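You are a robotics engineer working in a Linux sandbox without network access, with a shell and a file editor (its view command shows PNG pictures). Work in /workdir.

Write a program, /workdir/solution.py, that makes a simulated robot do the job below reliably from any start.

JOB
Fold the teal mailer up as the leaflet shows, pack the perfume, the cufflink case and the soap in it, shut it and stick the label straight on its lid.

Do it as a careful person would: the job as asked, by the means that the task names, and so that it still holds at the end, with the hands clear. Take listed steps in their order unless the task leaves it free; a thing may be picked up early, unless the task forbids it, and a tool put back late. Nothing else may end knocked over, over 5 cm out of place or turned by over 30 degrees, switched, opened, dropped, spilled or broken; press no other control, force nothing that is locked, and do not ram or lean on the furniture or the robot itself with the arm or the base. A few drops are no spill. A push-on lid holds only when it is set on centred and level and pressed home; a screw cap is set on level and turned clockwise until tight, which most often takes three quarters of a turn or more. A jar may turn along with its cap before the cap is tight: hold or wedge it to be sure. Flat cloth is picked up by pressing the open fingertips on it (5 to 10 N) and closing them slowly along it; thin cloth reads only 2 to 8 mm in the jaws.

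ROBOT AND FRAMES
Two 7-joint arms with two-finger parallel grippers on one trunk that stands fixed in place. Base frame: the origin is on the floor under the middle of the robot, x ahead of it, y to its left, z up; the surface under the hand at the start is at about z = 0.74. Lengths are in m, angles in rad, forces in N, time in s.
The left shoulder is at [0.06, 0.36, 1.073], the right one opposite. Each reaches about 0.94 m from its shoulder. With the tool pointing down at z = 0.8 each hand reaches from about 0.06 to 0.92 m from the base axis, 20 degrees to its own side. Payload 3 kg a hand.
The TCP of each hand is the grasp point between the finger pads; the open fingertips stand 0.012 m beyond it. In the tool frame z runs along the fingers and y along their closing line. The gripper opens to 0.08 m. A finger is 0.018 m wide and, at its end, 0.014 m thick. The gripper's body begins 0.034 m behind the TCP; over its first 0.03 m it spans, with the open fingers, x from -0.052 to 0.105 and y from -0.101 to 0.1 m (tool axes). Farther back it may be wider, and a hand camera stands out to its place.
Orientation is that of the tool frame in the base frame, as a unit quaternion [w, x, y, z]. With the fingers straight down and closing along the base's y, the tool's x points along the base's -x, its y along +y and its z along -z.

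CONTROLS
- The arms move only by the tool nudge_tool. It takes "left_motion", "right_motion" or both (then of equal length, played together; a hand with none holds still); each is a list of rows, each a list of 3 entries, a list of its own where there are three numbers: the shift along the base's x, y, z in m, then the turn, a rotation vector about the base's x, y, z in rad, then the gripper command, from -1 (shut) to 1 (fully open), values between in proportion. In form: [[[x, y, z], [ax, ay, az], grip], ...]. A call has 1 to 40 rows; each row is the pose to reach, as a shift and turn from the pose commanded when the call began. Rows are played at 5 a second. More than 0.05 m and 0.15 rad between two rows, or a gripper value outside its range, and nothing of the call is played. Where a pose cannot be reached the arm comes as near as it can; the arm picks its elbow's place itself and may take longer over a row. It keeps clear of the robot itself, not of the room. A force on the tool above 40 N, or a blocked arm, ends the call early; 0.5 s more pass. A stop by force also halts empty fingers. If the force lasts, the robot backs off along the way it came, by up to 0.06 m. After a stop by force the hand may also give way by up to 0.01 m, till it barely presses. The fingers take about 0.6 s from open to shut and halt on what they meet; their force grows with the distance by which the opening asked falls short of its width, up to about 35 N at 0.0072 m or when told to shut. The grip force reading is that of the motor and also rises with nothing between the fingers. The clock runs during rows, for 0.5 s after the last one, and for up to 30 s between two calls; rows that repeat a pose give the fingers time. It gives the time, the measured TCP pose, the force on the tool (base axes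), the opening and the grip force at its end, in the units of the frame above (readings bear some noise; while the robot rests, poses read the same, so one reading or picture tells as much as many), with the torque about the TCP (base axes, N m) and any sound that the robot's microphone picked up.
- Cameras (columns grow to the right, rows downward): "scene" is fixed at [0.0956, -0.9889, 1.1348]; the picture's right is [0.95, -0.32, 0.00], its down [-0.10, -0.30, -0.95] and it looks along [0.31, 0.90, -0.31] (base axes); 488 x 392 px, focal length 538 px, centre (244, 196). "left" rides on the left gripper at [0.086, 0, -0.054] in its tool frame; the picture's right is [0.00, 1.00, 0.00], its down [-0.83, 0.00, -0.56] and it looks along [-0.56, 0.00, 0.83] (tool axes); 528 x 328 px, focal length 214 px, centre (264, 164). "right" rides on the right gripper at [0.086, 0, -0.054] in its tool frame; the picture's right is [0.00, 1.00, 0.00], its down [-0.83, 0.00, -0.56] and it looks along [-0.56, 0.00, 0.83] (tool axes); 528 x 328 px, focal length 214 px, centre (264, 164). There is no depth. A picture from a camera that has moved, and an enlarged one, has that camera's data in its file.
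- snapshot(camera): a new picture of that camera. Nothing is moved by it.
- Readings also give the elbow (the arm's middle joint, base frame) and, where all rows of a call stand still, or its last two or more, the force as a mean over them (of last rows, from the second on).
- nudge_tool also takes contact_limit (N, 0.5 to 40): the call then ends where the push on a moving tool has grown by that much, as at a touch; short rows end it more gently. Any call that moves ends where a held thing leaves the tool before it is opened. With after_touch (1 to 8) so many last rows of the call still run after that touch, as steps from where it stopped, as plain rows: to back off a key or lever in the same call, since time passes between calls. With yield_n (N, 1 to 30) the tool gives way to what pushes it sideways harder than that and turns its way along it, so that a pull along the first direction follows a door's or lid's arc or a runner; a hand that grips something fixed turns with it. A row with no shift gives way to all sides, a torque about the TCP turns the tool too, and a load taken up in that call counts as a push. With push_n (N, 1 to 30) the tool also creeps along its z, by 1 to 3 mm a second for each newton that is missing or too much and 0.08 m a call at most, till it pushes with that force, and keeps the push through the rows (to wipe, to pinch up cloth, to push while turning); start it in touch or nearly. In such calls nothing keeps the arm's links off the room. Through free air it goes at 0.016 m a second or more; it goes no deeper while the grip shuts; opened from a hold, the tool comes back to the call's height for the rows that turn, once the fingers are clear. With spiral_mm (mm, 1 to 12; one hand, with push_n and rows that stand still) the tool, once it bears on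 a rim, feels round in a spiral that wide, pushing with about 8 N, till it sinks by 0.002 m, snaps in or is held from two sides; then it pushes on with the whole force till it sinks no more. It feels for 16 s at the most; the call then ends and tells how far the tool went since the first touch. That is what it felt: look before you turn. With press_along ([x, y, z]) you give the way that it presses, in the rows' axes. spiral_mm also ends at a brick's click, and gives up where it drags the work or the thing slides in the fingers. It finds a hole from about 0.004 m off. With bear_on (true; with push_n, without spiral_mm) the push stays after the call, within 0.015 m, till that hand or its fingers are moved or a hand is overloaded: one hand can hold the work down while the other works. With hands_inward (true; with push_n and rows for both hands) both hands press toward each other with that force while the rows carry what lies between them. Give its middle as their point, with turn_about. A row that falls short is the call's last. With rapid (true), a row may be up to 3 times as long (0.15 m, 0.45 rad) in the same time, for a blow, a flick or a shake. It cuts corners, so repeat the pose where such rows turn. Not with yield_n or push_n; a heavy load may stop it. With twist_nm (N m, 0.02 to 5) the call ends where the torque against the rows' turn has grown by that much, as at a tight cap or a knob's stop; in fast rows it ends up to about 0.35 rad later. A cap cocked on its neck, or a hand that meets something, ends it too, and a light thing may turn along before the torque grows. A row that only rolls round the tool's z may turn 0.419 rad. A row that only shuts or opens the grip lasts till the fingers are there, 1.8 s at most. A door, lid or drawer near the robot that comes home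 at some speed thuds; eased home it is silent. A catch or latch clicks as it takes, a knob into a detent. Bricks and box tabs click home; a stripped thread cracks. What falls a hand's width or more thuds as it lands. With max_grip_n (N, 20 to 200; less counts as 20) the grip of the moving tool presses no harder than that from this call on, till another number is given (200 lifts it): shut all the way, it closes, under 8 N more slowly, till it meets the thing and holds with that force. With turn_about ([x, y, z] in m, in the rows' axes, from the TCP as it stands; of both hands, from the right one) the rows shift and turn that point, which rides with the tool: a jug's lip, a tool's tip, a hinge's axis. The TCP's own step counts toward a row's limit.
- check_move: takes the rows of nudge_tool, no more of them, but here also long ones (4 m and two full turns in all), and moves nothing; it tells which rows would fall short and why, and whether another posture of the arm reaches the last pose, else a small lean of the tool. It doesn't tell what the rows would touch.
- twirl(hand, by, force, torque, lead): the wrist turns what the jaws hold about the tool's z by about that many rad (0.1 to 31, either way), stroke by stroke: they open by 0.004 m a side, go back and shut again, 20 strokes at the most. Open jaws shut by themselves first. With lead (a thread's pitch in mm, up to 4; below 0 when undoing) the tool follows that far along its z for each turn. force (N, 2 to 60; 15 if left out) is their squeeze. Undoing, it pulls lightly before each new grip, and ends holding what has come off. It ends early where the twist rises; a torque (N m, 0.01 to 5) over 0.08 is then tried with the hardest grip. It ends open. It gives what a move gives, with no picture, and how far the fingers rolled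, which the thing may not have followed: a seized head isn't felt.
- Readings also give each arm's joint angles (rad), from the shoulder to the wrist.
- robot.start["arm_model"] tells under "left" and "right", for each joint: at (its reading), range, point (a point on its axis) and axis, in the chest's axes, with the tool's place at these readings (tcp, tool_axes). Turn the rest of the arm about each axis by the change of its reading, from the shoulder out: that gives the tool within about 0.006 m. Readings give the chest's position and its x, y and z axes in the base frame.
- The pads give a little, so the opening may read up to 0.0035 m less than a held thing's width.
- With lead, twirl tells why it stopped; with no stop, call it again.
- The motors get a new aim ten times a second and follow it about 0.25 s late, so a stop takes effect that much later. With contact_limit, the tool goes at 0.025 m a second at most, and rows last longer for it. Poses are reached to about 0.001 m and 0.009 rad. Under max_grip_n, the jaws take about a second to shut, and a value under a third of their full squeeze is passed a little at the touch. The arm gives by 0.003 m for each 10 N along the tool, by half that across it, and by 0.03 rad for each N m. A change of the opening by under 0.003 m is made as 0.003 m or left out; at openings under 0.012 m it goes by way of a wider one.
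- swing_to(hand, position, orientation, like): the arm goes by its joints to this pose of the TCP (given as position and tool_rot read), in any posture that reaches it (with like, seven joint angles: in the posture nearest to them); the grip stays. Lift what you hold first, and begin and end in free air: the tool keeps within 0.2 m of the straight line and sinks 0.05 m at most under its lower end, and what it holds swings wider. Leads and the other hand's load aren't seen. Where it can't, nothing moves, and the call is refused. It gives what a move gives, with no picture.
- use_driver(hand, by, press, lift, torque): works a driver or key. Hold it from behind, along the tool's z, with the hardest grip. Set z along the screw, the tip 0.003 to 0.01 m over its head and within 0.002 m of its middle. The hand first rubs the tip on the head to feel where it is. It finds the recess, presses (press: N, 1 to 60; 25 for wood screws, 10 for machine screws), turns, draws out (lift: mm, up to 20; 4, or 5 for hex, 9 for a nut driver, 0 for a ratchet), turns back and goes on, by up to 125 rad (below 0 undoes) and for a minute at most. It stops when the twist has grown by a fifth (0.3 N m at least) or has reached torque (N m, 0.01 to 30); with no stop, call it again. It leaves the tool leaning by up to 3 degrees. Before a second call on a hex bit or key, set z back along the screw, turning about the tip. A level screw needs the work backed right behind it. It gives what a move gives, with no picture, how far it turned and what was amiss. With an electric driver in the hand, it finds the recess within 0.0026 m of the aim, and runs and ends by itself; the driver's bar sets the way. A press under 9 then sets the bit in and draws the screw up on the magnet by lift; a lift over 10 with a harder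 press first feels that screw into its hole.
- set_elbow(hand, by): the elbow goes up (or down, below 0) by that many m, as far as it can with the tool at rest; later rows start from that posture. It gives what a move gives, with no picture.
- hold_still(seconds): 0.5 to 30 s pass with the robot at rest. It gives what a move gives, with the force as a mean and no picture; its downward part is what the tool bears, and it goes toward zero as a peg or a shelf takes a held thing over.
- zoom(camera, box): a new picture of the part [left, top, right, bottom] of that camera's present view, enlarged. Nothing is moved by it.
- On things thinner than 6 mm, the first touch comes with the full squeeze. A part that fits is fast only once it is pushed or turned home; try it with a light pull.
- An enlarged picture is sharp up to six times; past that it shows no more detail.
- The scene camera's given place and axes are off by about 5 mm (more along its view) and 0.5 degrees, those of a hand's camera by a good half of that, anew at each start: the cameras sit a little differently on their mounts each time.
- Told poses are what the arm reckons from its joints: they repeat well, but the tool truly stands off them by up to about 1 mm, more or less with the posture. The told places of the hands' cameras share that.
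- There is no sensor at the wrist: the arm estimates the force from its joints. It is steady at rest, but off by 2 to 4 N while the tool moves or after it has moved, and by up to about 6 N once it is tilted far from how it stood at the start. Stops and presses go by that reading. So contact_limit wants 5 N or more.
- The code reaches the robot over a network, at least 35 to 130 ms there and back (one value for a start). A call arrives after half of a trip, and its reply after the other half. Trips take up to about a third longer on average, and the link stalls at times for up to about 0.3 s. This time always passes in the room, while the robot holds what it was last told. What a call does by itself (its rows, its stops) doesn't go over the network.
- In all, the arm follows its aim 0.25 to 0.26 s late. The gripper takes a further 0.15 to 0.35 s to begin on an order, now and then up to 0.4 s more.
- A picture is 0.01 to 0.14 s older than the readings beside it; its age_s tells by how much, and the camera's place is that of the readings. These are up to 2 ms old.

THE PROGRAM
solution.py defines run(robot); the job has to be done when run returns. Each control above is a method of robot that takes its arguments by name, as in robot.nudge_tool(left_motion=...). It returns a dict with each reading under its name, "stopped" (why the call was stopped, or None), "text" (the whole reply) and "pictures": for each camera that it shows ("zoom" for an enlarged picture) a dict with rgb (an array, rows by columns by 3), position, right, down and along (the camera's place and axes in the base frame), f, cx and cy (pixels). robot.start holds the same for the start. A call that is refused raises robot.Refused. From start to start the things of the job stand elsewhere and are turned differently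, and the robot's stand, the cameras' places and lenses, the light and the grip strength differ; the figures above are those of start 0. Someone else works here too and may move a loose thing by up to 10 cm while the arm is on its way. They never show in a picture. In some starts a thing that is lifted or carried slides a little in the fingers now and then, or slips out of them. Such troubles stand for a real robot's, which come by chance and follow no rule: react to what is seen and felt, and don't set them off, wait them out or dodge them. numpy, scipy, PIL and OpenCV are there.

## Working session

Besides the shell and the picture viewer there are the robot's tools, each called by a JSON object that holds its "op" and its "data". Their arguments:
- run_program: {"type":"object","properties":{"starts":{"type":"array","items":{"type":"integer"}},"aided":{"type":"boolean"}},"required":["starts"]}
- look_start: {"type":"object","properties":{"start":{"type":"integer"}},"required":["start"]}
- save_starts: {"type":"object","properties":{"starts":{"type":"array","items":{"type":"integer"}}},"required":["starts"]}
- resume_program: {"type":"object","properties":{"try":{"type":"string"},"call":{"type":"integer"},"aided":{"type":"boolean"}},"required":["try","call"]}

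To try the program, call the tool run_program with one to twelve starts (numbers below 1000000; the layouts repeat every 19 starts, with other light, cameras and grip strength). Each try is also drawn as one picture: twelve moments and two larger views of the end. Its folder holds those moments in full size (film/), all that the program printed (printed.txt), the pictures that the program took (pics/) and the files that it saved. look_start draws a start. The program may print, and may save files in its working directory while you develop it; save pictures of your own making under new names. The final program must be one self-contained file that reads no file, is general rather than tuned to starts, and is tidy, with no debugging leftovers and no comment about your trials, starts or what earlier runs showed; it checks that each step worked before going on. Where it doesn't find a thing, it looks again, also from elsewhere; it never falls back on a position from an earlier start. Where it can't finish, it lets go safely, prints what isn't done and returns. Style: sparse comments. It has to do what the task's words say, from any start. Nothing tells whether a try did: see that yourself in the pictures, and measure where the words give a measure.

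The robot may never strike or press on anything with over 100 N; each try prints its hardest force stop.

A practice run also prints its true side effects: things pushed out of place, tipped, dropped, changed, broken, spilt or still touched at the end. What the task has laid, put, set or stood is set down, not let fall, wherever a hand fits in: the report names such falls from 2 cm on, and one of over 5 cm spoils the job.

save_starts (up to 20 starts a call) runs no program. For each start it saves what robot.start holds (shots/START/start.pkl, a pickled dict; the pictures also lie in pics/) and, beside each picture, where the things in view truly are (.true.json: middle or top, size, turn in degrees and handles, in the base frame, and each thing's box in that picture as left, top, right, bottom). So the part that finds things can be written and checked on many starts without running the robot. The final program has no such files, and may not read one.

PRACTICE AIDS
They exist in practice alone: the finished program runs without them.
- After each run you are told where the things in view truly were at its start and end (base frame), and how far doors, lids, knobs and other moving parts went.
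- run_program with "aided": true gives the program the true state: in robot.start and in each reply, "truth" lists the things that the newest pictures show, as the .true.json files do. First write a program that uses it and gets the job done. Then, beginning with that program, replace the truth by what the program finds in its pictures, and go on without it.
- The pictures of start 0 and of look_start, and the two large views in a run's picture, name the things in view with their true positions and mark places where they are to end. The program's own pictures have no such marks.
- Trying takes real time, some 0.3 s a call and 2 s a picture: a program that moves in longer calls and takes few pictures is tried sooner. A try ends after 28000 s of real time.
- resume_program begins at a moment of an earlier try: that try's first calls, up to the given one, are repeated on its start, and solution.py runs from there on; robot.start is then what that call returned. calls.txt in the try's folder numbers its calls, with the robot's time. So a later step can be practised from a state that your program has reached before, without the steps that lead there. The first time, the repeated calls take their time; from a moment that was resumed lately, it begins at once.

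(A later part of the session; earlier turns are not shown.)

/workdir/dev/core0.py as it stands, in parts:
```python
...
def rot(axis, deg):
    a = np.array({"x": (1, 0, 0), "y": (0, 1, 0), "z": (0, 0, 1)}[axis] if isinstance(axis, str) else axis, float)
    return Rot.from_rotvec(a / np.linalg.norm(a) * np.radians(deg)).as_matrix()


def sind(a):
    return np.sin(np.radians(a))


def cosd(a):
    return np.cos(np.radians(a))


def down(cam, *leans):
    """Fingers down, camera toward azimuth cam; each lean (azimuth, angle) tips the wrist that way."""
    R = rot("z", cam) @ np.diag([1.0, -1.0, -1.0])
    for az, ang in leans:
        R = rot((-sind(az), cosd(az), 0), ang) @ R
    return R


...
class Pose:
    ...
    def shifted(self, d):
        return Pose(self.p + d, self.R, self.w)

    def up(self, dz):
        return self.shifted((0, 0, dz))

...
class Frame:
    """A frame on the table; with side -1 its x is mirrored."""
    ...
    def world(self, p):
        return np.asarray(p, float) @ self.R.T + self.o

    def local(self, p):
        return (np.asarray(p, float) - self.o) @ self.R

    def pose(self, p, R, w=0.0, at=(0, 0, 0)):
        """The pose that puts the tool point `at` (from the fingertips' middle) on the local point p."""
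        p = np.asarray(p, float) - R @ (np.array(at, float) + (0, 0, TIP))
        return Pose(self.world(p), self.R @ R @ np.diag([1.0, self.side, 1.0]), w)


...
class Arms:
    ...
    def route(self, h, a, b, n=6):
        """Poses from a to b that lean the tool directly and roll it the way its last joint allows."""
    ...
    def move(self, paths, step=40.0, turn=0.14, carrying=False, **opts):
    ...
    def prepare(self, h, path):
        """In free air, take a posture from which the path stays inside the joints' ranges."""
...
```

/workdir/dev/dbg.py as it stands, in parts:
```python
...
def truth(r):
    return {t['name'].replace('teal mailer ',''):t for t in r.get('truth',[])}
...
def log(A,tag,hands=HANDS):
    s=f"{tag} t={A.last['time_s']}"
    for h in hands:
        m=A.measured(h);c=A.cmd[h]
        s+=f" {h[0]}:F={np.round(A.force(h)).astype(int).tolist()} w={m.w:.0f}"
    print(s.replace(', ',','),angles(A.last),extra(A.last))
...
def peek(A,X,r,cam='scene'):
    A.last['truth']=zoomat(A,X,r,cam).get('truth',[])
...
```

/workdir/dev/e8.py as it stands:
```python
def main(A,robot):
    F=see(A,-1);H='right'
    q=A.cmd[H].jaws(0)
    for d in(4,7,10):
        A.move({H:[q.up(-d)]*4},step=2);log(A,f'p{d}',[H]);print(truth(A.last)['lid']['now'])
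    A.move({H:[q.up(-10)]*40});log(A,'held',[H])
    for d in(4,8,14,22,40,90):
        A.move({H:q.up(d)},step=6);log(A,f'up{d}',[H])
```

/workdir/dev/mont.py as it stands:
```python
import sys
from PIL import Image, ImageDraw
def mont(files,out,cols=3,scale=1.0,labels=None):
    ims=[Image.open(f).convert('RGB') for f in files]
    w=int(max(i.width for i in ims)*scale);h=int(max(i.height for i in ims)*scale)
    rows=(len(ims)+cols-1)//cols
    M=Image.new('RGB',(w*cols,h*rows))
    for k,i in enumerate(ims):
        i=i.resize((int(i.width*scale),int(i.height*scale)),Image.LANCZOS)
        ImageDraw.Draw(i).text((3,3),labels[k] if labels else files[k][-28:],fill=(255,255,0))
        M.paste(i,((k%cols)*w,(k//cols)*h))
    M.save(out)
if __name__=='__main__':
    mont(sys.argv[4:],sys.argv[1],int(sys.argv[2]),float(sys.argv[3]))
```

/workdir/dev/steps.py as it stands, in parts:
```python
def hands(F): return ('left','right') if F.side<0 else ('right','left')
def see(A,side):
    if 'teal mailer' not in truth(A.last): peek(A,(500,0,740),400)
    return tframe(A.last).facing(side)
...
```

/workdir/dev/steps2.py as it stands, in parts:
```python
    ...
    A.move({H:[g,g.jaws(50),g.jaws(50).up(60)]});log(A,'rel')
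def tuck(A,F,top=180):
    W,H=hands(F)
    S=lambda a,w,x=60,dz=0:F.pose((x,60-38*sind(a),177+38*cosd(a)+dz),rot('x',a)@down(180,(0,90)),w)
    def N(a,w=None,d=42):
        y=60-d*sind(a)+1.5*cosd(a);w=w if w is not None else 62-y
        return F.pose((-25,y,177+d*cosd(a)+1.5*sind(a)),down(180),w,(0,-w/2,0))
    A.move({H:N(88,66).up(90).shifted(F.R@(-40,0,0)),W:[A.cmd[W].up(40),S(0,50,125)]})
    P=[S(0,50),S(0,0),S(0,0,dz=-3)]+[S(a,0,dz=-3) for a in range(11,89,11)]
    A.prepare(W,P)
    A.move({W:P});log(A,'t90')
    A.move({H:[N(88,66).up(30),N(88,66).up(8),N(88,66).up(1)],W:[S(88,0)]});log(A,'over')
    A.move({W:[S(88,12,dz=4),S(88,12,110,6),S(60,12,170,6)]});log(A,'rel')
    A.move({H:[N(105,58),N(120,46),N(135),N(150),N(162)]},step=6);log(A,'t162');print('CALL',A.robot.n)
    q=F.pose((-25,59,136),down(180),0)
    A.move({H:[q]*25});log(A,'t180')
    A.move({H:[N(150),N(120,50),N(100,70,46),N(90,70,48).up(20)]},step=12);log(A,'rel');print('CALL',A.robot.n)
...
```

```bash
cd /workdir; python3 - <<'E'
s=open('dev/steps2.py').read()
i=s.index('def tuck')
s=s[:i]+'''def tuck(A,F):
    W,H=hands(F)
    S=lambda a,w,x=60,dz=0:F.pose((x,60-38*sind(a),177+38*cosd(a)+dz),rot('x',a)@down(180,(0,90)),w)
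    def P(a,T,lean,d=35):
        b=a+T
        return F.pose((10,59-114.5*sind(a)-d*sind(b)+1.5*cosd(b),62.5+114.5*cosd(a)+d*cosd(b)+1.5*sind(b)),down(180,(-90,lean)),0,(0,13.5,0))
    B=lambda x,y,z:F.pose((x,y,z),down(180,(0,68)),0,(0,-13.6,0))
    A.move({H:P(0,88,0).up(90).shifted(F.R@(-70,0,0)),W:[A.cmd[W].up(40),S(0,50,125)]})
    R=[S(0,50),S(0,0),S(0,0,dz=-3)]+[S(a,0,dz=-3) for a in range(11,89,11)]
    A.prepare(W,R)
    A.move({W:R});log(A,'t90')
    A.move({H:[P(0,88,0).up(z) for z in(30,8,0)],W:[S(88,0)]});log(A,'over')
    A.move({W:[S(88,12,dz=4),S(88,12,110,6),S(60,12,150,6),B(140,70,130),B(110,78,70),B(72,78,50)]});log(A,'rel')
    A.move({W:B(72,61,50)},step=6);log(A,'stop');print('CALL',A.robot.n)
    A.move({H:[P(*r) for r in((0,90,0),(12,90,3),(25,90,6),(38,92,9),(50,96,12))]},step=10);log(A,'50')
    A.move({H:[P(*r) for r in((56,104,15),(60,108,15),(64,108,15),(70,106,15))]},step=5);log(A,'in')
    q=A.cmd[H]
    C=lambda a,r=108:F.pose((10,59-r*sind(a),62.5+r*cosd(a)+1.5*sind(a)),down(180),0)
    A.move({H:[q.shifted(F.R@(0,-14,4)),q.shifted(F.R@(0,-20,60)),C(55).shifted(F.R@(0,-15,5))]});log(A,'free')
    A.move({H:[C(a) for a in(66,75,84,88)]},step=5);log(A,'88',[H])
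    A.move({H:[C(a) for a in(90,91,92)]+[C(92)]*20},step=5);log(A,'92',[H])
    A.move({H:A.cmd[H].up(90),W:[B(72,75,50),B(150,75,120)]},step=12);log(A,'up');print('CALL',A.robot.n)
    for t in(0.5,10,30,30):
        A.last=A.robot.hold_still(seconds=t)
        peek(A,F.world((0,0,60)),130);print(truth(A.last)['lid']['now'])
'''
open('dev/steps2.py','w').write(s)
open('dev/e8.py','w').write('''def main(A,robot):
    tuck(A,see(A,-1))
''')
E
./mk dev/ops.py dev/steps.py dev/steps2.py dev/e8.py
```

```text
(no output)
```

{"op": "resume_program", "data": {"try": "057_start6", "call": 135, "aided": true}}

```text
start 6: the program ran to its end; ended at 475 s after 20 calls; force stops 0; side effects: none; picture: runs/061_start6/film.png
truly, at the start (base frame, m): teal mailer middle [0.433, -0.085, 0.741], turned -94.0 degrees; perfume middle [0.56, 0.192, 0.751], turned -163.0 degrees; teal mailer inside top [0.437, -0.085, 0.743], turned -94.0 degrees; cufflink case middle [0.374, 0.243, 0.75], turned 105.0 degrees; soap middle [0.468, 0.248, 0.749], turned 98.0 degrees; label middle [0.567, -0.399, 0.815], turned -77.0 degrees; teal mailer left inner wall middle [0.446, 0.104, 0.741], turned to 0.0 degrees (shut 90.0, open 0.0); teal mailer left wall top middle [0.443, 0.071, 0.741], turned to 0.0 degrees (shut 90.0, open 0.0); teal mailer left back ear middle [0.528, 0.023, 0.741], turned to 0.0 degrees (shut 90.0, open 0.0); teal mailer left outer wall middle [0.441, 0.037, 0.741], turned to -0.0 degrees (shut 90.0, open 0.0); leaflet middle [0.808, 0.16, 0.873], turned -77.0 degrees; teal mailer right back ear middle [0.513, -0.204, 0.741], turned to 0.0 degrees (shut 90.0, open 0.0); teal mailer right outer wall middle [0.425, -0.206, 0.741],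 turned to -0.0 degrees (shut 90.0, open 0.0); teal mailer right wall top middle [0.422, -0.24, 0.741], turned to 0.0 degrees (shut 90.0, open 0.0); teal mailer left lid wing middle [0.618, 0.005, 0.741], turned to 0.0 degrees (shut 90.0, open 0.0); teal mailer right inner wall middle [0.42, -0.273, 0.741], turned to 0.0 degrees (shut 90.0, open 0.0)
truly, at the end (base frame, m): teal mailer middle [0.501, -0.08, 0.741], turned -94.0 degrees; perfume middle [0.493, -0.016, 0.758], turned -179.0 degrees; cufflink case middle [0.503, -0.068, 0.753], turned 177.0 degrees; label middle [0.567, -0.399, 0.815], turned -77.0 degrees; teal mailer lid middle [0.502, -0.081, 0.801], turned to 90.3 degrees (shut 90.0, open 0.0); teal mailer tuck flap middle [0.445, -0.077, 0.773], turned to 89.3 degrees (shut 90.0, open 0.0); teal mailer front wall middle [0.442, -0.076, 0.772], turned to 89.5 degrees (shut 90.0, open 0.0); teal mailer left wall top middle [0.507, 0.007, 0.802], turned to 92.2 degrees (shut 90.0, open 0.0); teal mailer right wall top middle [0.495, -0.168, 0.802], turned to 93.3 degrees (shut 90.0, open 0.0); teal mailer left outer wall middle [0.507, 0.01, 0.772], turned to 89.6 degrees (shut 90.0, open 0.0); teal mailer left lid wing middle [0.507, -0.001, 0.779], turned to 89.0 degrees (shut 90.0, open 0.0); teal mailer left inner wall middle [0.507, 0.003, 0.772], turned to 87.2 degrees (shut 90.0, open 0.0); teal mailer right lid wing middle [0.496, -0.159, 0.779], turned to 92.1 degrees (shut 90.0, open 0.0); teal mailer right inner wall middle [0.495, -0.164, 0.772], turned to 86.0 degrees (shut 90.0, open 0.0); teal mailer back wall middle [0.56, -0.085, 0.772], turned to 90.8 degrees (shut 90.0, open 0.0); teal mailer right outer wall middle [0.495, -0.171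, 0.772], turned to 89.6 degrees (shut 90.0, open 0.0)
truly, parts that move: teal mailer left inner wall turns from 90 (shut) to 0 (open) degrees: 0 at the start, 0 to 87.2 on the way, 87.2 at the end; teal mailer left wall top turns from 90 (shut) to 0 (open) degrees: 0 at the start, 0 to 92.6 on the way, 92.2 at the end; teal mailer left back ear turns from 90 (shut) to 0 (open) degrees: 0 at the start, 0 to 89.6 on the way, 89.5 at the end; teal mailer left outer wall turns from 90 (shut) to 0 (open) degrees: -0 at the start, -0 to 89.7 on the way, 89.6 at the end; teal mailer right back ear turns from 90 (shut) to 0 (open) degrees: 0 at the start, 0 to 0 on the way, 0 at the end; teal mailer right outer wall turns from 90 (shut) to 0 (open) degrees: -0 at the start, -0 to 89.6 on the way, 89.6 at the end; teal mailer right wall top turns from 90 (shut) to 0 (open) degrees: 0 at the start, 0 to 93.3 on the way, 93.3 at the end; teal mailer left lid wing turns from 90 (shut) to 0 (open) degrees: 0 at the start, 0 to 91.6 on the way, 89 at the end
prepare left 0.27 0.16 [-2.1 -0.8  2.2  2.1  2.   2.   0.7] [-2.3 -0.7  2.4  2.1  1.9  1.8  0.6]
t90 t=374.4 l:F=[-2,0,11] w=2 r:F=[-1,0,1] w=0 LLW=92 TF=87 LID=3 LWT=93 LIW=87 LOW=90 LBE=90 RLW=92 BW=90 FW=90 RWT=93 RIW=86 M=502,-82,743,-97,2 
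over t=376.0 l:F=[-1,-2,3] w=2 r:F=[-2,0,4] w=0 LID=1 M=503,-82,742,-97,0 
rel t=380.4 l:F=[-1,0,1] w=0 r:F=[-2,1,2] w=0 TF=86 LID=2 M=506,-82,741,-97,0 
stop t=381.6 l:F=[3,0,4] w=0 r:F=[-3,0,2] w=0 TF=88 LWT=92 BW=89 LID=1 M=502,-83,742,-94,0 
CALL 5
50 t=384.8 l:F=[3,0,3] w=0 r:F=[-2,-2,2] w=0 TF=98 LID=47 BW=91 M=501,-80,741,-95,0 
in t=387.4 l:F=[4,0,2] w=0 r:F=[-4,-2,1] w=0 TF=107 LID=68 LLW=91 
free t=389.0 l:F=[1,-2,1] w=0 r:F=[-1,2,0] w=0 TF=104 LID=66 
88 t=392.6 r:F=[-2,1,2] w=0 TF=92 LID=87 LLW=89 
92 t=397.8 r:F=[-3,-1,5] w=0 TF=89 LID=90 
up t=401.8 l:F=[1,-1,2] w=0 r:F=[0,0,0] w=0  
CALL 11
90.3
90.3
90.3
90.3
```

```bash
cd /workdir; sed -n '/^def main/,$p' runs/020_start12/solution.py; cat runs/020_start12/printed.txt; ls runs/020_start12/pics runs/019_start12/pics; python3 dev/mont.py /tmp/m.png 3 0.9 runs/020_start12/pics/*_zoom.png runs/019_start12/pics/*_zoom.png
```

```text
def main(A,robot):
    t=truth(robot.start)['label'];L=Frame([t['centre'][0]*1000,t['centre'][1]*1000,740],t['yaw'])
    R=down(-90,(0,73))
    G=lambda x,z,w:L.pose((x,-35,z),R,w)
    A.move({'right':A.route('right',A.cmd['right'],G(60,160,34)),'left':A.route('left',A.cmd['left'],L.pose((-110,-150,120),down(-140,(-140,25)),80))})
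    A.move({'right':[G(50,100,34),G(45,89,34)]})
    A.move({'right':[G(16,89,34)]},step=8);log(A,'in',['right'])
    c=L.world((0,-10,85))
    peek(A,c,55,'left')
    A.move({'right':[G(16,89,w) for w in (28,22,16)]});log(A,'half',['right'])
    peek(A,c,55,'left')
    A.move({'right':[G(16,89,w) for w in (12,0,0)]});log(A,'shut',['right']);print(A.last['right_width'],truth(A.last)['label'])
    peek(A,c,55,'left')
    A.move({'right':[G(16,105,0)]},step=4);log(A,'up',['right']);print(A.last['right_width'],truth(A.last)['label'])
    peek(A,c,55,'left')
    A.move({'right':[G(16,150,0)]},step=6);log(A,'up',['right']);print(A.last['right_width'],truth(A.last)['label'])
    peek(A,c+[0,0,40],65,'left')
    A.move({'right':[G(16,150,20)]*8},step=6);log(A,'open',['right']);print(A.last['right_width'],truth(A.last)['label'])
    peek(A,c+[0,0,40],65,'left')
in t=7.1 r:e=[-0.1,-0.2,0.6],0.2 F=[-0.4,-1.0,-1.5]  M=[519, 13, 741],-117.0,0 
half t=8.8 r:e=[-0.1,-0.4,0.6],0.2 F=[-0.4,-1.0,-1.6]  M=[519, 13, 741],-117.0,0 
shut t=10.4 r:e=[0.3,0.1,-0.1],0.2 F=[-0.8,-0.8,-0.6]  M=[519, 13, 741],-117.0,0 
0.0004 {'name': 'label', 'centre': [0.669, -0.322, 0.823], 'size': [0.056, 0.084, 0.0], 'yaw': -96.0, 'tilt': 16, 'foot_top_z': [0.815, 0.832]}
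up t=12.1 r:e=[-0.2,-0.1,-0.4],0.2 F=[-0.1,-0.4,-1.1]  M=[519, 13, 741],-117.0,0 
0.0004 {'name': 'label', 'centre': [0.668, -0.323, 0.835], 'size': [0.056, 0.084, 0.0], 'yaw': -96.0, 'tilt': 22, 'foot_top_z': [0.821, 0.849]}
up t=14.6 r:e=[-0.2,-0.2,-0.1],0.2 F=[-0.3,-0.6,-2.2]  M=[519, 13, 741],-117.0,0 
0.0004 {'name': 'label', 'centre': [0.668, -0.323, 0.88], 'size': [0.056, 0.084, 0.0], 'yaw': -96.0, 'tilt': 22, 'foot_top_z': [0.867, 0.894]}
open t=17.4 r:e=[-0.1,-0.2,-0.0],0.2 F=[-0.3,-0.5,-1.9]  M=[519, 13, 741],-117.0,0 
0.0203 {'name': 'label', 'centre': [0.66, -0.339, 0.853], 'size': [0.056, 0.084, 0.0], 'yaw': -76.0, 'tilt': 63, 'foot_top_z': [0.815, 0.892]}
runs/019_start12/pics:
000_left.json
000_left.png
000_right.json
000_right.png
000_scene.json
000_scene.png

runs/020_start12/pics:
000_left.json
000_left.png
000_right.json
000_right.png
000_scene.json
000_scene.png
005_left.json
005_left.png
006_zoom.json
006_zoom.png
008_left.json
008_left.png
009_zoom.json
009_zoom.png
011_left.json
011_left.png
012_zoom.json
012_zoom.png
015_left.json
015_left.png
016_zoom.json
016_zoom.png
018_left.json
018_left.png
019_zoom.json
019_zoom.png
022_left.json
022_left.png
023_zoom.json
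023_zoom.pngTraceback (most recent call last):
  File "/workdir/dev/mont.py", line 14, in <module>
    mont(sys.argv[4:],sys.argv[1],int(sys.argv[2]),float(sys.argv[3]))
    ~~~~^^^^^^^^^^^^^^^^^^^^^^^^^^^^^^^^^^^^^^^^^^^^^^^^^^^^^^^^^^^^^^
  File "/workdir/dev/mont.py", line 4, in mont
    ims=[Image.open(f).convert('RGB') for f in files]
         ~~~~~~~~~~^^^
    fp = builtins.open(filename, "rb")
FileNotFoundError: [Errno 2] No such file or directory: 'runs/019_start12/pics/*_zoom.png'
```

View /tmp/m.png

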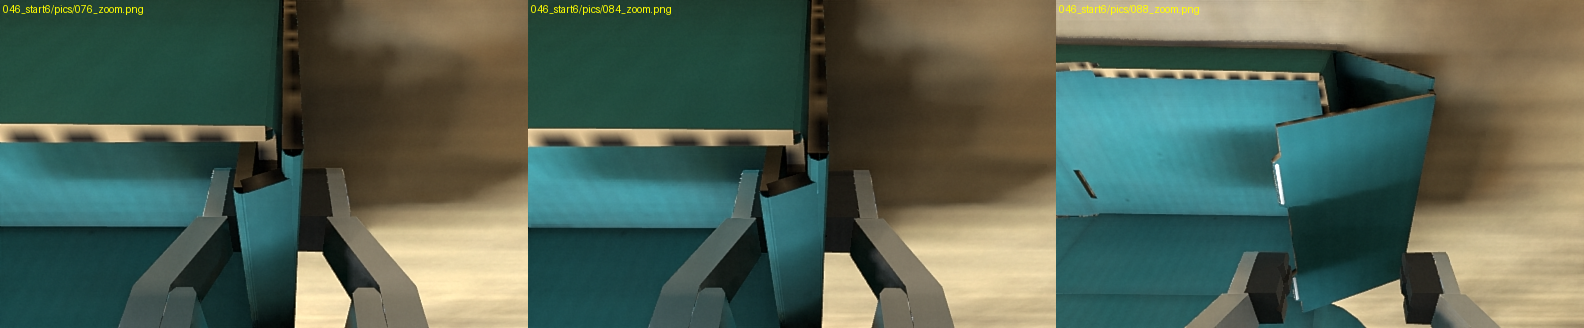

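```bash
cd /workdir; python3 dev/mont.py /tmp/m.png 3 0.9 runs/020_start12/pics/*_zoom.png; python3 dev/mont.py /tmp/m2.png 4 0.75 runs/002_start6/pics/00[1-8]_zoom.png
```

```text
(no output)
```

View /tmp/m.png

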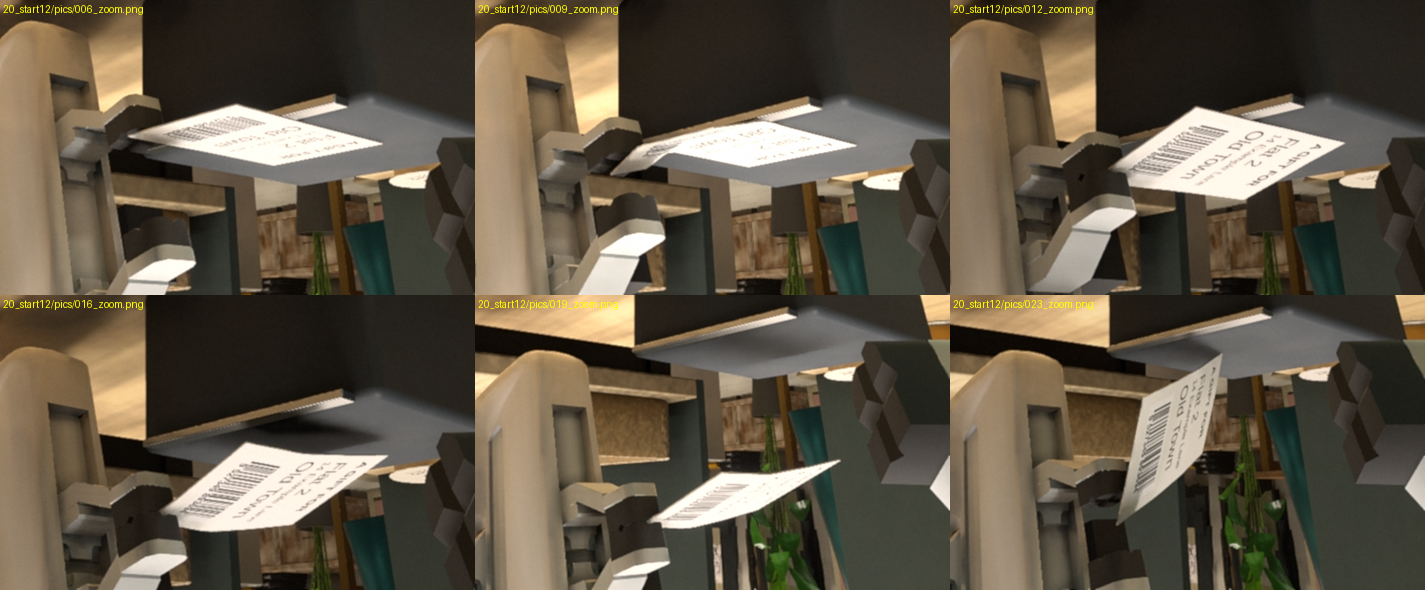

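View /tmp/m2.png

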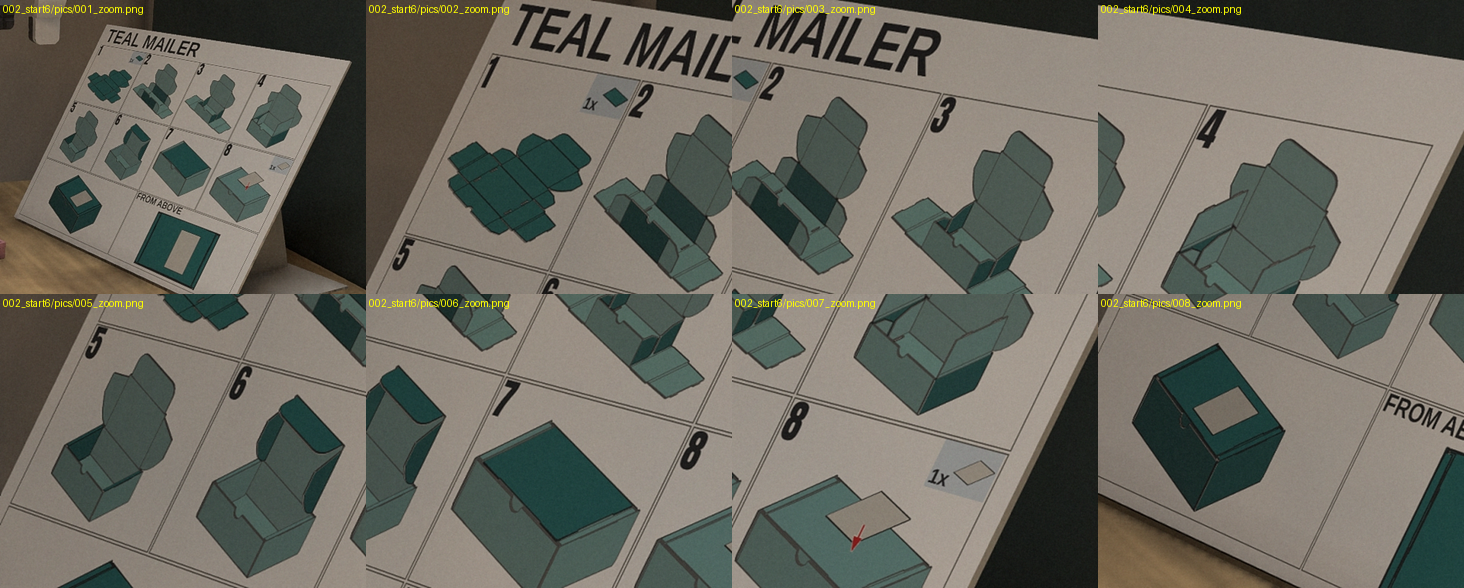

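```bash
cd /workdir; cat >> dev/steps2.py <<'E'
def label(A,F):
    peek(A,(550,-400,800),200)
    t=truth(A.last)['label'];L=Frame([t['centre'][0]*1000,t['centre'][1]*1000,740],t['yaw'])
    def lab(tag):
        t=truth(A.last).get('label')
        if t: print(tag,np.round(F.local(np.array(t['centre'])*1000)),t['yaw']-F.yaw,t['tilt'],t['foot_top_z'],A.last['right_width'])
    G=lambda L,x,z,w,lean=73:L.pose((x,-35,z),down(-90,(0,lean)),w)
    D=Frame(F.world((30,2,0)),F.yaw)
    K=lambda x,y,z,lean=0:D.pose((x,y,64+z),down(180,(180,lean)),0,(8*(lean>0),0,0))
    A.move({'right':A.route('right',A.cmd['right'],G(L,60,190,34)),'left':A.route('left',A.cmd['left'],K(-110,25,90,28))})
    A.prepare('right',[G(L,16,89,34),G(L,16,150,34),G(D,16,150,0,65),G(D,16,84,0,65)])
    A.move({'right':[G(L,50,100,34),G(L,45,89,34)]})
    A.move({'right':[G(L,16,89,w) for w in (34,28,22,16,12,0,0)]},step=8);lab('shut')
    A.move({'right':[G(L,16,105,0),G(L,16,140,0)]},step=6);lab('up')
    A.move({'right':[G(D,16,140,0,65),G(D,16,100,0,65)]},step=25,carrying=True);lab('over')
    A.move({'right':[G(D,16,84,0,65)]},step=5);lab('down');log(A,'down');print('CALL',A.robot.n)
    A.move({'left':[K(-18,10,z,28) for z in(40,12,5,1,-1,-3,-3)]});lab('pinned');log(A,'pin')
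    peek(A,D.world((0,0,64)),80)
    A.move({'right':[G(D,16,84,13,65)]*2+[G(D,45,86,13,65),G(D,120,150,13,60)]},step=12);lab('out');log(A,'out')
    peek(A,D.world((0,0,64)),80)
    A.move({'left':[K(-18,10,12,28),K(-18,0,22)]});lab('free')
    A.move({'left':[K(x,y,z) for x in(-18,0,18) for y in(0,27,-27) for z in(12,4,1,-1.5,-3,-3,8)]});lab('pressed');log(A,'pressed')
    A.move({'left':K(-40,0,110)})
    peek(A,D.world((0,0,64)),80);lab('end');log(A,'end')
    peek(A,D.world((-20,0,64)),90,'left')
E
cat > dev/e8.py <<'E'
def main(A,robot):
    label(A,see(A,1))
E
./mk dev/ops.py dev/steps.py dev/steps2.py dev/e8.py
```

```text
(no output)
```

{"op": "resume_program", "data": {"try": "061_start6", "call": 146, "aided": true}}

```text
start 6: the program ran to its end; ended at 446 s after 19 calls; force stops 0; side effects: none; picture: runs/062_start6/film.png
truly, at the start (base frame, m): teal mailer middle [0.433, -0.085, 0.741], turned -94.0 degrees; perfume middle [0.56, 0.192, 0.751], turned -163.0 degrees; teal mailer inside top [0.437, -0.085, 0.743], turned -94.0 degrees; cufflink case middle [0.374, 0.243, 0.75], turned 105.0 degrees; soap middle [0.468, 0.248, 0.749], turned 98.0 degrees; label middle [0.567, -0.399, 0.815], turned -77.0 degrees; teal mailer left inner wall middle [0.446, 0.104, 0.741], turned to 0.0 degrees (shut 90.0, open 0.0); teal mailer left wall top middle [0.443, 0.071, 0.741], turned to 0.0 degrees (shut 90.0, open 0.0); teal mailer left back ear middle [0.528, 0.023, 0.741], turned to 0.0 degrees (shut 90.0, open 0.0); teal mailer left outer wall middle [0.441, 0.037, 0.741], turned to -0.0 degrees (shut 90.0, open 0.0); leaflet middle [0.808, 0.16, 0.873], turned -77.0 degrees; teal mailer right back ear middle [0.513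, -0.204, 0.741], turned to 0.0 degrees (shut 90.0, open 0.0); teal mailer right outer wall middle [0.425, -0.206, 0.741], turned to -0.0 degrees (shut 90.0, open 0.0); teal mailer right wall top middle [0.422, -0.24, 0.741], turned to 0.0 degrees (shut 90.0, open 0.0); teal mailer left lid wing middle [0.618, 0.005, 0.741], turned to 0.0 degrees (shut 90.0, open 0.0); teal mailer right inner wall middle [0.42, -0.273, 0.741], turned to 0.0 degrees (shut 90.0, open 0.0)
truly, at the end (base frame, m): label middle [0.506, -0.112, 0.802], turned -89.0 degrees; teal mailer right wall top middle [0.496, -0.168, 0.802], turned to 93.3 degrees (shut 90.0, open 0.0); teal mailer lid middle [0.503, -0.081, 0.8], turned to 91.5 degrees (shut 90.0, open 0.0); teal mailer right outer wall middle [0.496, -0.171, 0.772], turned to 89.6 degrees (shut 90.0, open 0.0); teal mailer left wall top middle [0.508, 0.007, 0.802], turned to 92.2 degrees (shut 90.0, open 0.0); teal mailer right lid wing middle [0.498, -0.159, 0.778], turned to 92.1 degrees (shut 90.0, open 0.0); teal mailer right inner wall middle [0.497, -0.164, 0.772], turned to 86.0 degrees (shut 90.0, open 0.0); teal mailer left lid wing middle [0.508, -0.001, 0.778], turned to 89.0 degrees (shut 90.0, open 0.0); teal mailer back wall middle [0.561, -0.085, 0.772], turned to 90.8 degrees (shut 90.0, open 0.0); teal mailer tuck flap middle [0.446, -0.077, 0.771], turned to 88.0 degrees (shut 90.0, open 0.0); teal mailer front wall middle [0.443, -0.077, 0.772], turned to 89.5 degrees (shut 90.0, open 0.0); teal mailer left inner wall middle [0.508, 0.003, 0.772], turned to 87.2 degrees (shut 90.0, open 0.0); teal mailer left outer wall middle [0.508, 0.01, 0.772], turned to 89.6 degrees (shut 90.0, open 0.0); label feeder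 middle [0.608, -0.388, 0.777], turned -77.0 degrees; leaflet middle [0.808, 0.16, 0.873], turned -77.0 degrees
truly, parts that move: teal mailer left inner wall turns from 90 (shut) to 0 (open) degrees: 0 at the start, 0 to 87.2 on the way, 87.2 at the end; teal mailer left wall top turns from 90 (shut) to 0 (open) degrees: 0 at the start, 0 to 92.6 on the way, 92.2 at the end; teal mailer left back ear turns from 90 (shut) to 0 (open) degrees: 0 at the start, 0 to 89.6 on the way, 89.5 at the end; teal mailer left outer wall turns from 90 (shut) to 0 (open) degrees: -0 at the start, -0 to 89.7 on the way, 89.6 at the end; teal mailer right back ear turns from 90 (shut) to 0 (open) degrees: 0 at the start, 0 to 0 on the way, 0 at the end; teal mailer right outer wall turns from 90 (shut) to 0 (open) degrees: -0 at the start, -0 to 89.6 on the way, 89.6 at the end; teal mailer right wall top turns from 90 (shut) to 0 (open) degrees: 0 at the start, 0 to 93.3 on the way, 93.3 at the end; teal mailer left lid wing turns from 90 (shut) to 0 (open) degrees: 0 at the start, 0 to 91.6 on the way, 89 at the end
shut [309.  91.  84.] 19.0 17 [0.815, 0.832] 0.0001
up [311.  91. 131.] 19.0 22 [0.857, 0.885] 0.0001
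over [30.  5. 88.] 3.0 30 [0.811, 0.846] 0.0001
down [28.  5. 76.] 2.0 24 [0.803, 0.829] 0.0001
down t=419.8 l:F=[1,1,0] w=0 r:F=[1,3,2] w=0 RWT=93 RLW=92 LID=90 RIW=86 ROW=90 TF=89 FW=90 LWT=92 BW=91 LLW=89 LBE=90 LIW=87 M=501,-80,741,-94,0 
CALL 8
pinned [27.  5. 78.] 3.0 49 [0.802, 0.833] 0.0001
pin t=422.2 l:F=[-1,-2,8] w=0 r:F=[4,5,-2] w=0 LID=91 TF=88 
out [30.  5. 72.] 3.0 29 [0.801, 0.822] 0.0131
out t=426.9 l:F=[0,-1,4] w=0 r:F=[1,2,0] w=13 LID=92 
free [32.  6. 62.] 4.0 2 [0.8, 0.804] 0.0131
pressed [32.  7. 62.] 5.0 2 [0.8, 0.804] 0.0131
pressed t=444.0 l:F=[0,0,0] w=0 r:F=[0,3,1] w=13 LOW=90 
end [32.  7. 62.] 5.0 2 [0.8, 0.804] 0.0131
end t=445.4 l:F=[0,0,-1] w=0 r:F=[0,3,1] w=13
```

```bash
cd /workdir; ./zs 4 0.8
```

```text
(no output)
```

View /tmp/m.png

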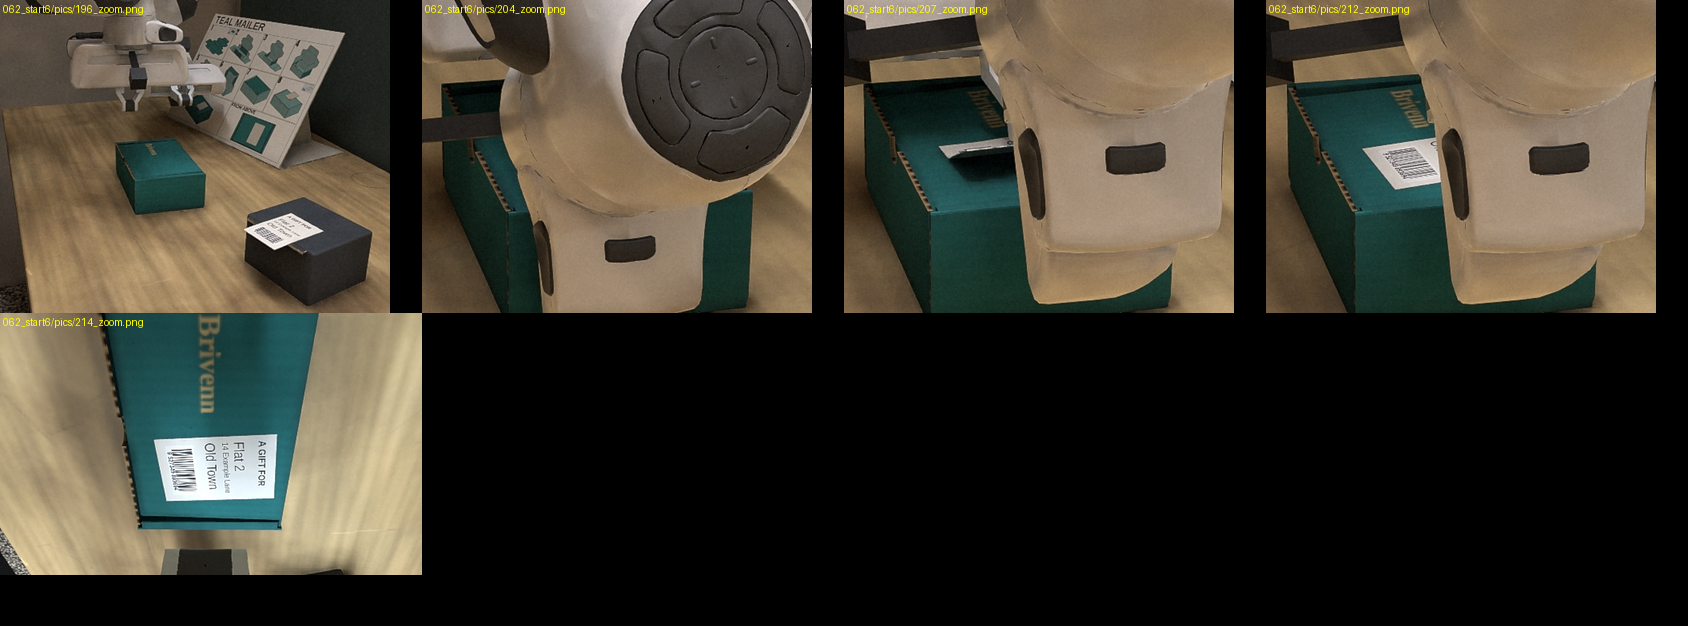

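```bash
cd /workdir; cat dev/maps.py; ./py dev/maps.py; ls /tmp/*.png; cat dev/e6.py; cat runs/041_start11/printed.txt
```

```text
import json,pickle,glob,numpy as np,cv2
S=0.36
xs=np.arange(950,50,-1/S);ys=np.arange(600,-700,-1/S)
Y,X=np.meshgrid(ys,xs);P=np.stack([X,Y,0*X+740],-1)/1000
def px(p): return (int((600-p[1])*S),int((950-p[0])*S))
tiles=[]
for s in range(19):
    st=pickle.load(open(f'shots/{s}/start.pkl','rb'));o=np.zeros(X.shape+(3,),'u1');T={}
    for c in ('scene','right','left'):
        p=st['pictures'][c];im=p['rgb'][...,::-1].copy()
        d=P-p['position'];z=d@p['along'];u=(d@p['right']/z*p['f']+p['cx']).astype('f4');v=(d@p['down']/z*p['f']+p['cy']).astype('f4')
        w=(z>0)&(u>1)&(u<im.shape[1]-2)&(v>1)&(v<im.shape[0]-2)&(o.sum(-1)==0)
        o[w]=cv2.remap(im,u,v,cv2.INTER_LINEAR)[w]
        j=json.load(open(f'shots/{s}/pics/000_{c}.true.json'));j=j['things'] if isinstance(j,dict) else j
        T.update({t['name']:t for t in j})
    for n in ('teal mailer','perfume','soap','cufflink case','label feeder','leaflet'):
        if n in T:
            t=T[n];a=np.radians(t['yaw']);R=np.array([[np.cos(a),-np.sin(a)],[np.sin(a),np.cos(a)]])
            q=np.array([[1,1],[1,-1],[-1,-1],[-1,1]])*np.array(t['size'][:2])*500
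            if n=='teal mailer':
                h=[(118,-118),(142,-102),(142,-60),(220,-53),(220,53),(142,60),(142,102),(100,122),(131,170),(131,209),(78,230),(75,288)];q=np.array(h+[(-x,y) for x,y in h[::-1]])
            cv2.polylines(o,[np.array([px(v) for v in q@R.T+np.array(t['centre'][:2])*1000])],True,(0,0,255))
    for x in range(200,801,100):
        for y in range(-600,501,100): cv2.circle(o,px((x,y)),1+(y==0 and x==500),(0,255,255),-1)
    cv2.putText(o,str(s),(4,16),0,.6,(255,255,255),2);tiles.append(o)
tiles.append(0*o)
cv2.imwrite('/tmp/m.png',np.vstack([np.hstack(tiles[i:i+4]) for i in range(0,20,4)]))
/tmp/m.png
/tmp/m2.png
/tmp/maps.png
def slide(A,h,d,turn,by,v,lean=0,**kw):
    peek(A,(500,0,740),400)
    F=tframe(A.last).facing(1 if h=='right' else -1)
    G=lambda F:F.pose((112,130,3+5.3*sind(lean)),down(180,(0,lean)),66)
    g=G(F);c=F.world((0,55,0))
    A.move({h:A.route(h,A.cmd[h],g.up(30))+[g.up(z) for z in(10,4,1.5,0,-by)]});f=A.force(h)[2]
    L=np.linalg.norm(d)+abs(turn)*2.4;n=int(L/v*5)+6
    s=np.cumsum(np.minimum(1,np.minimum(np.arange(1,n+1),np.arange(n,0,-1)*2)/8));s/=s[-1]
    P=[G(Frame(c+np.r_[d,0]*t+rot('z',turn*t)@(F.o-c),F.yaw+turn*t,F.side)).up(-by) for t in s]
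    try: A.move({h:P},**kw)
    except Trouble as e: print(str(e)[:90])
    f2=A.force(h);A.move({h:A.cmd[h].up(30)});peek(A,(500,0,740),400);E=tframe(A.last).facing(F.side)
    print(d,turn,by,v,lean,f,np.round(f2),'-> slip',np.round((G(E).p-A.cmd[h].p)[:2]),'of',np.round((A.cmd[h].p-g.p)[:2]),'turn',E.yaw-F.yaw)
def main(A,robot):
    A.move({'left':A.cmd['left'].shifted((0,150,50))})
    slide(A,'right',(0,-60),0,3.5,25)
    slide(A,'right',(0,0),30,3.5,25)
    slide(A,'right',(0,0),-30,2,25)
    slide(A,'right',(0,0),30,2,12)
    slide(A,'right',(0,0),-30,3.5,25,15)
    slide(A,'right',(0,0),30,5,15,15)
(0, -60) 0 3.5 25 0 7.8 [2. 2. 7.] -> slip [-3. 14.] of [  0. -60.] turn -1.0
right hand out of reach, approached as far as the arm can: row 19 (row 19: joint 7 at its 
resync right [  1.7  -1.9 -11.8]
TROUBLE call 11 right hand out of reach, approached as far as the arm can: row 1 (row 1: joint 7 at its end (1 is at the shoulder); short by 0.009 m and 0.0 rad)
```

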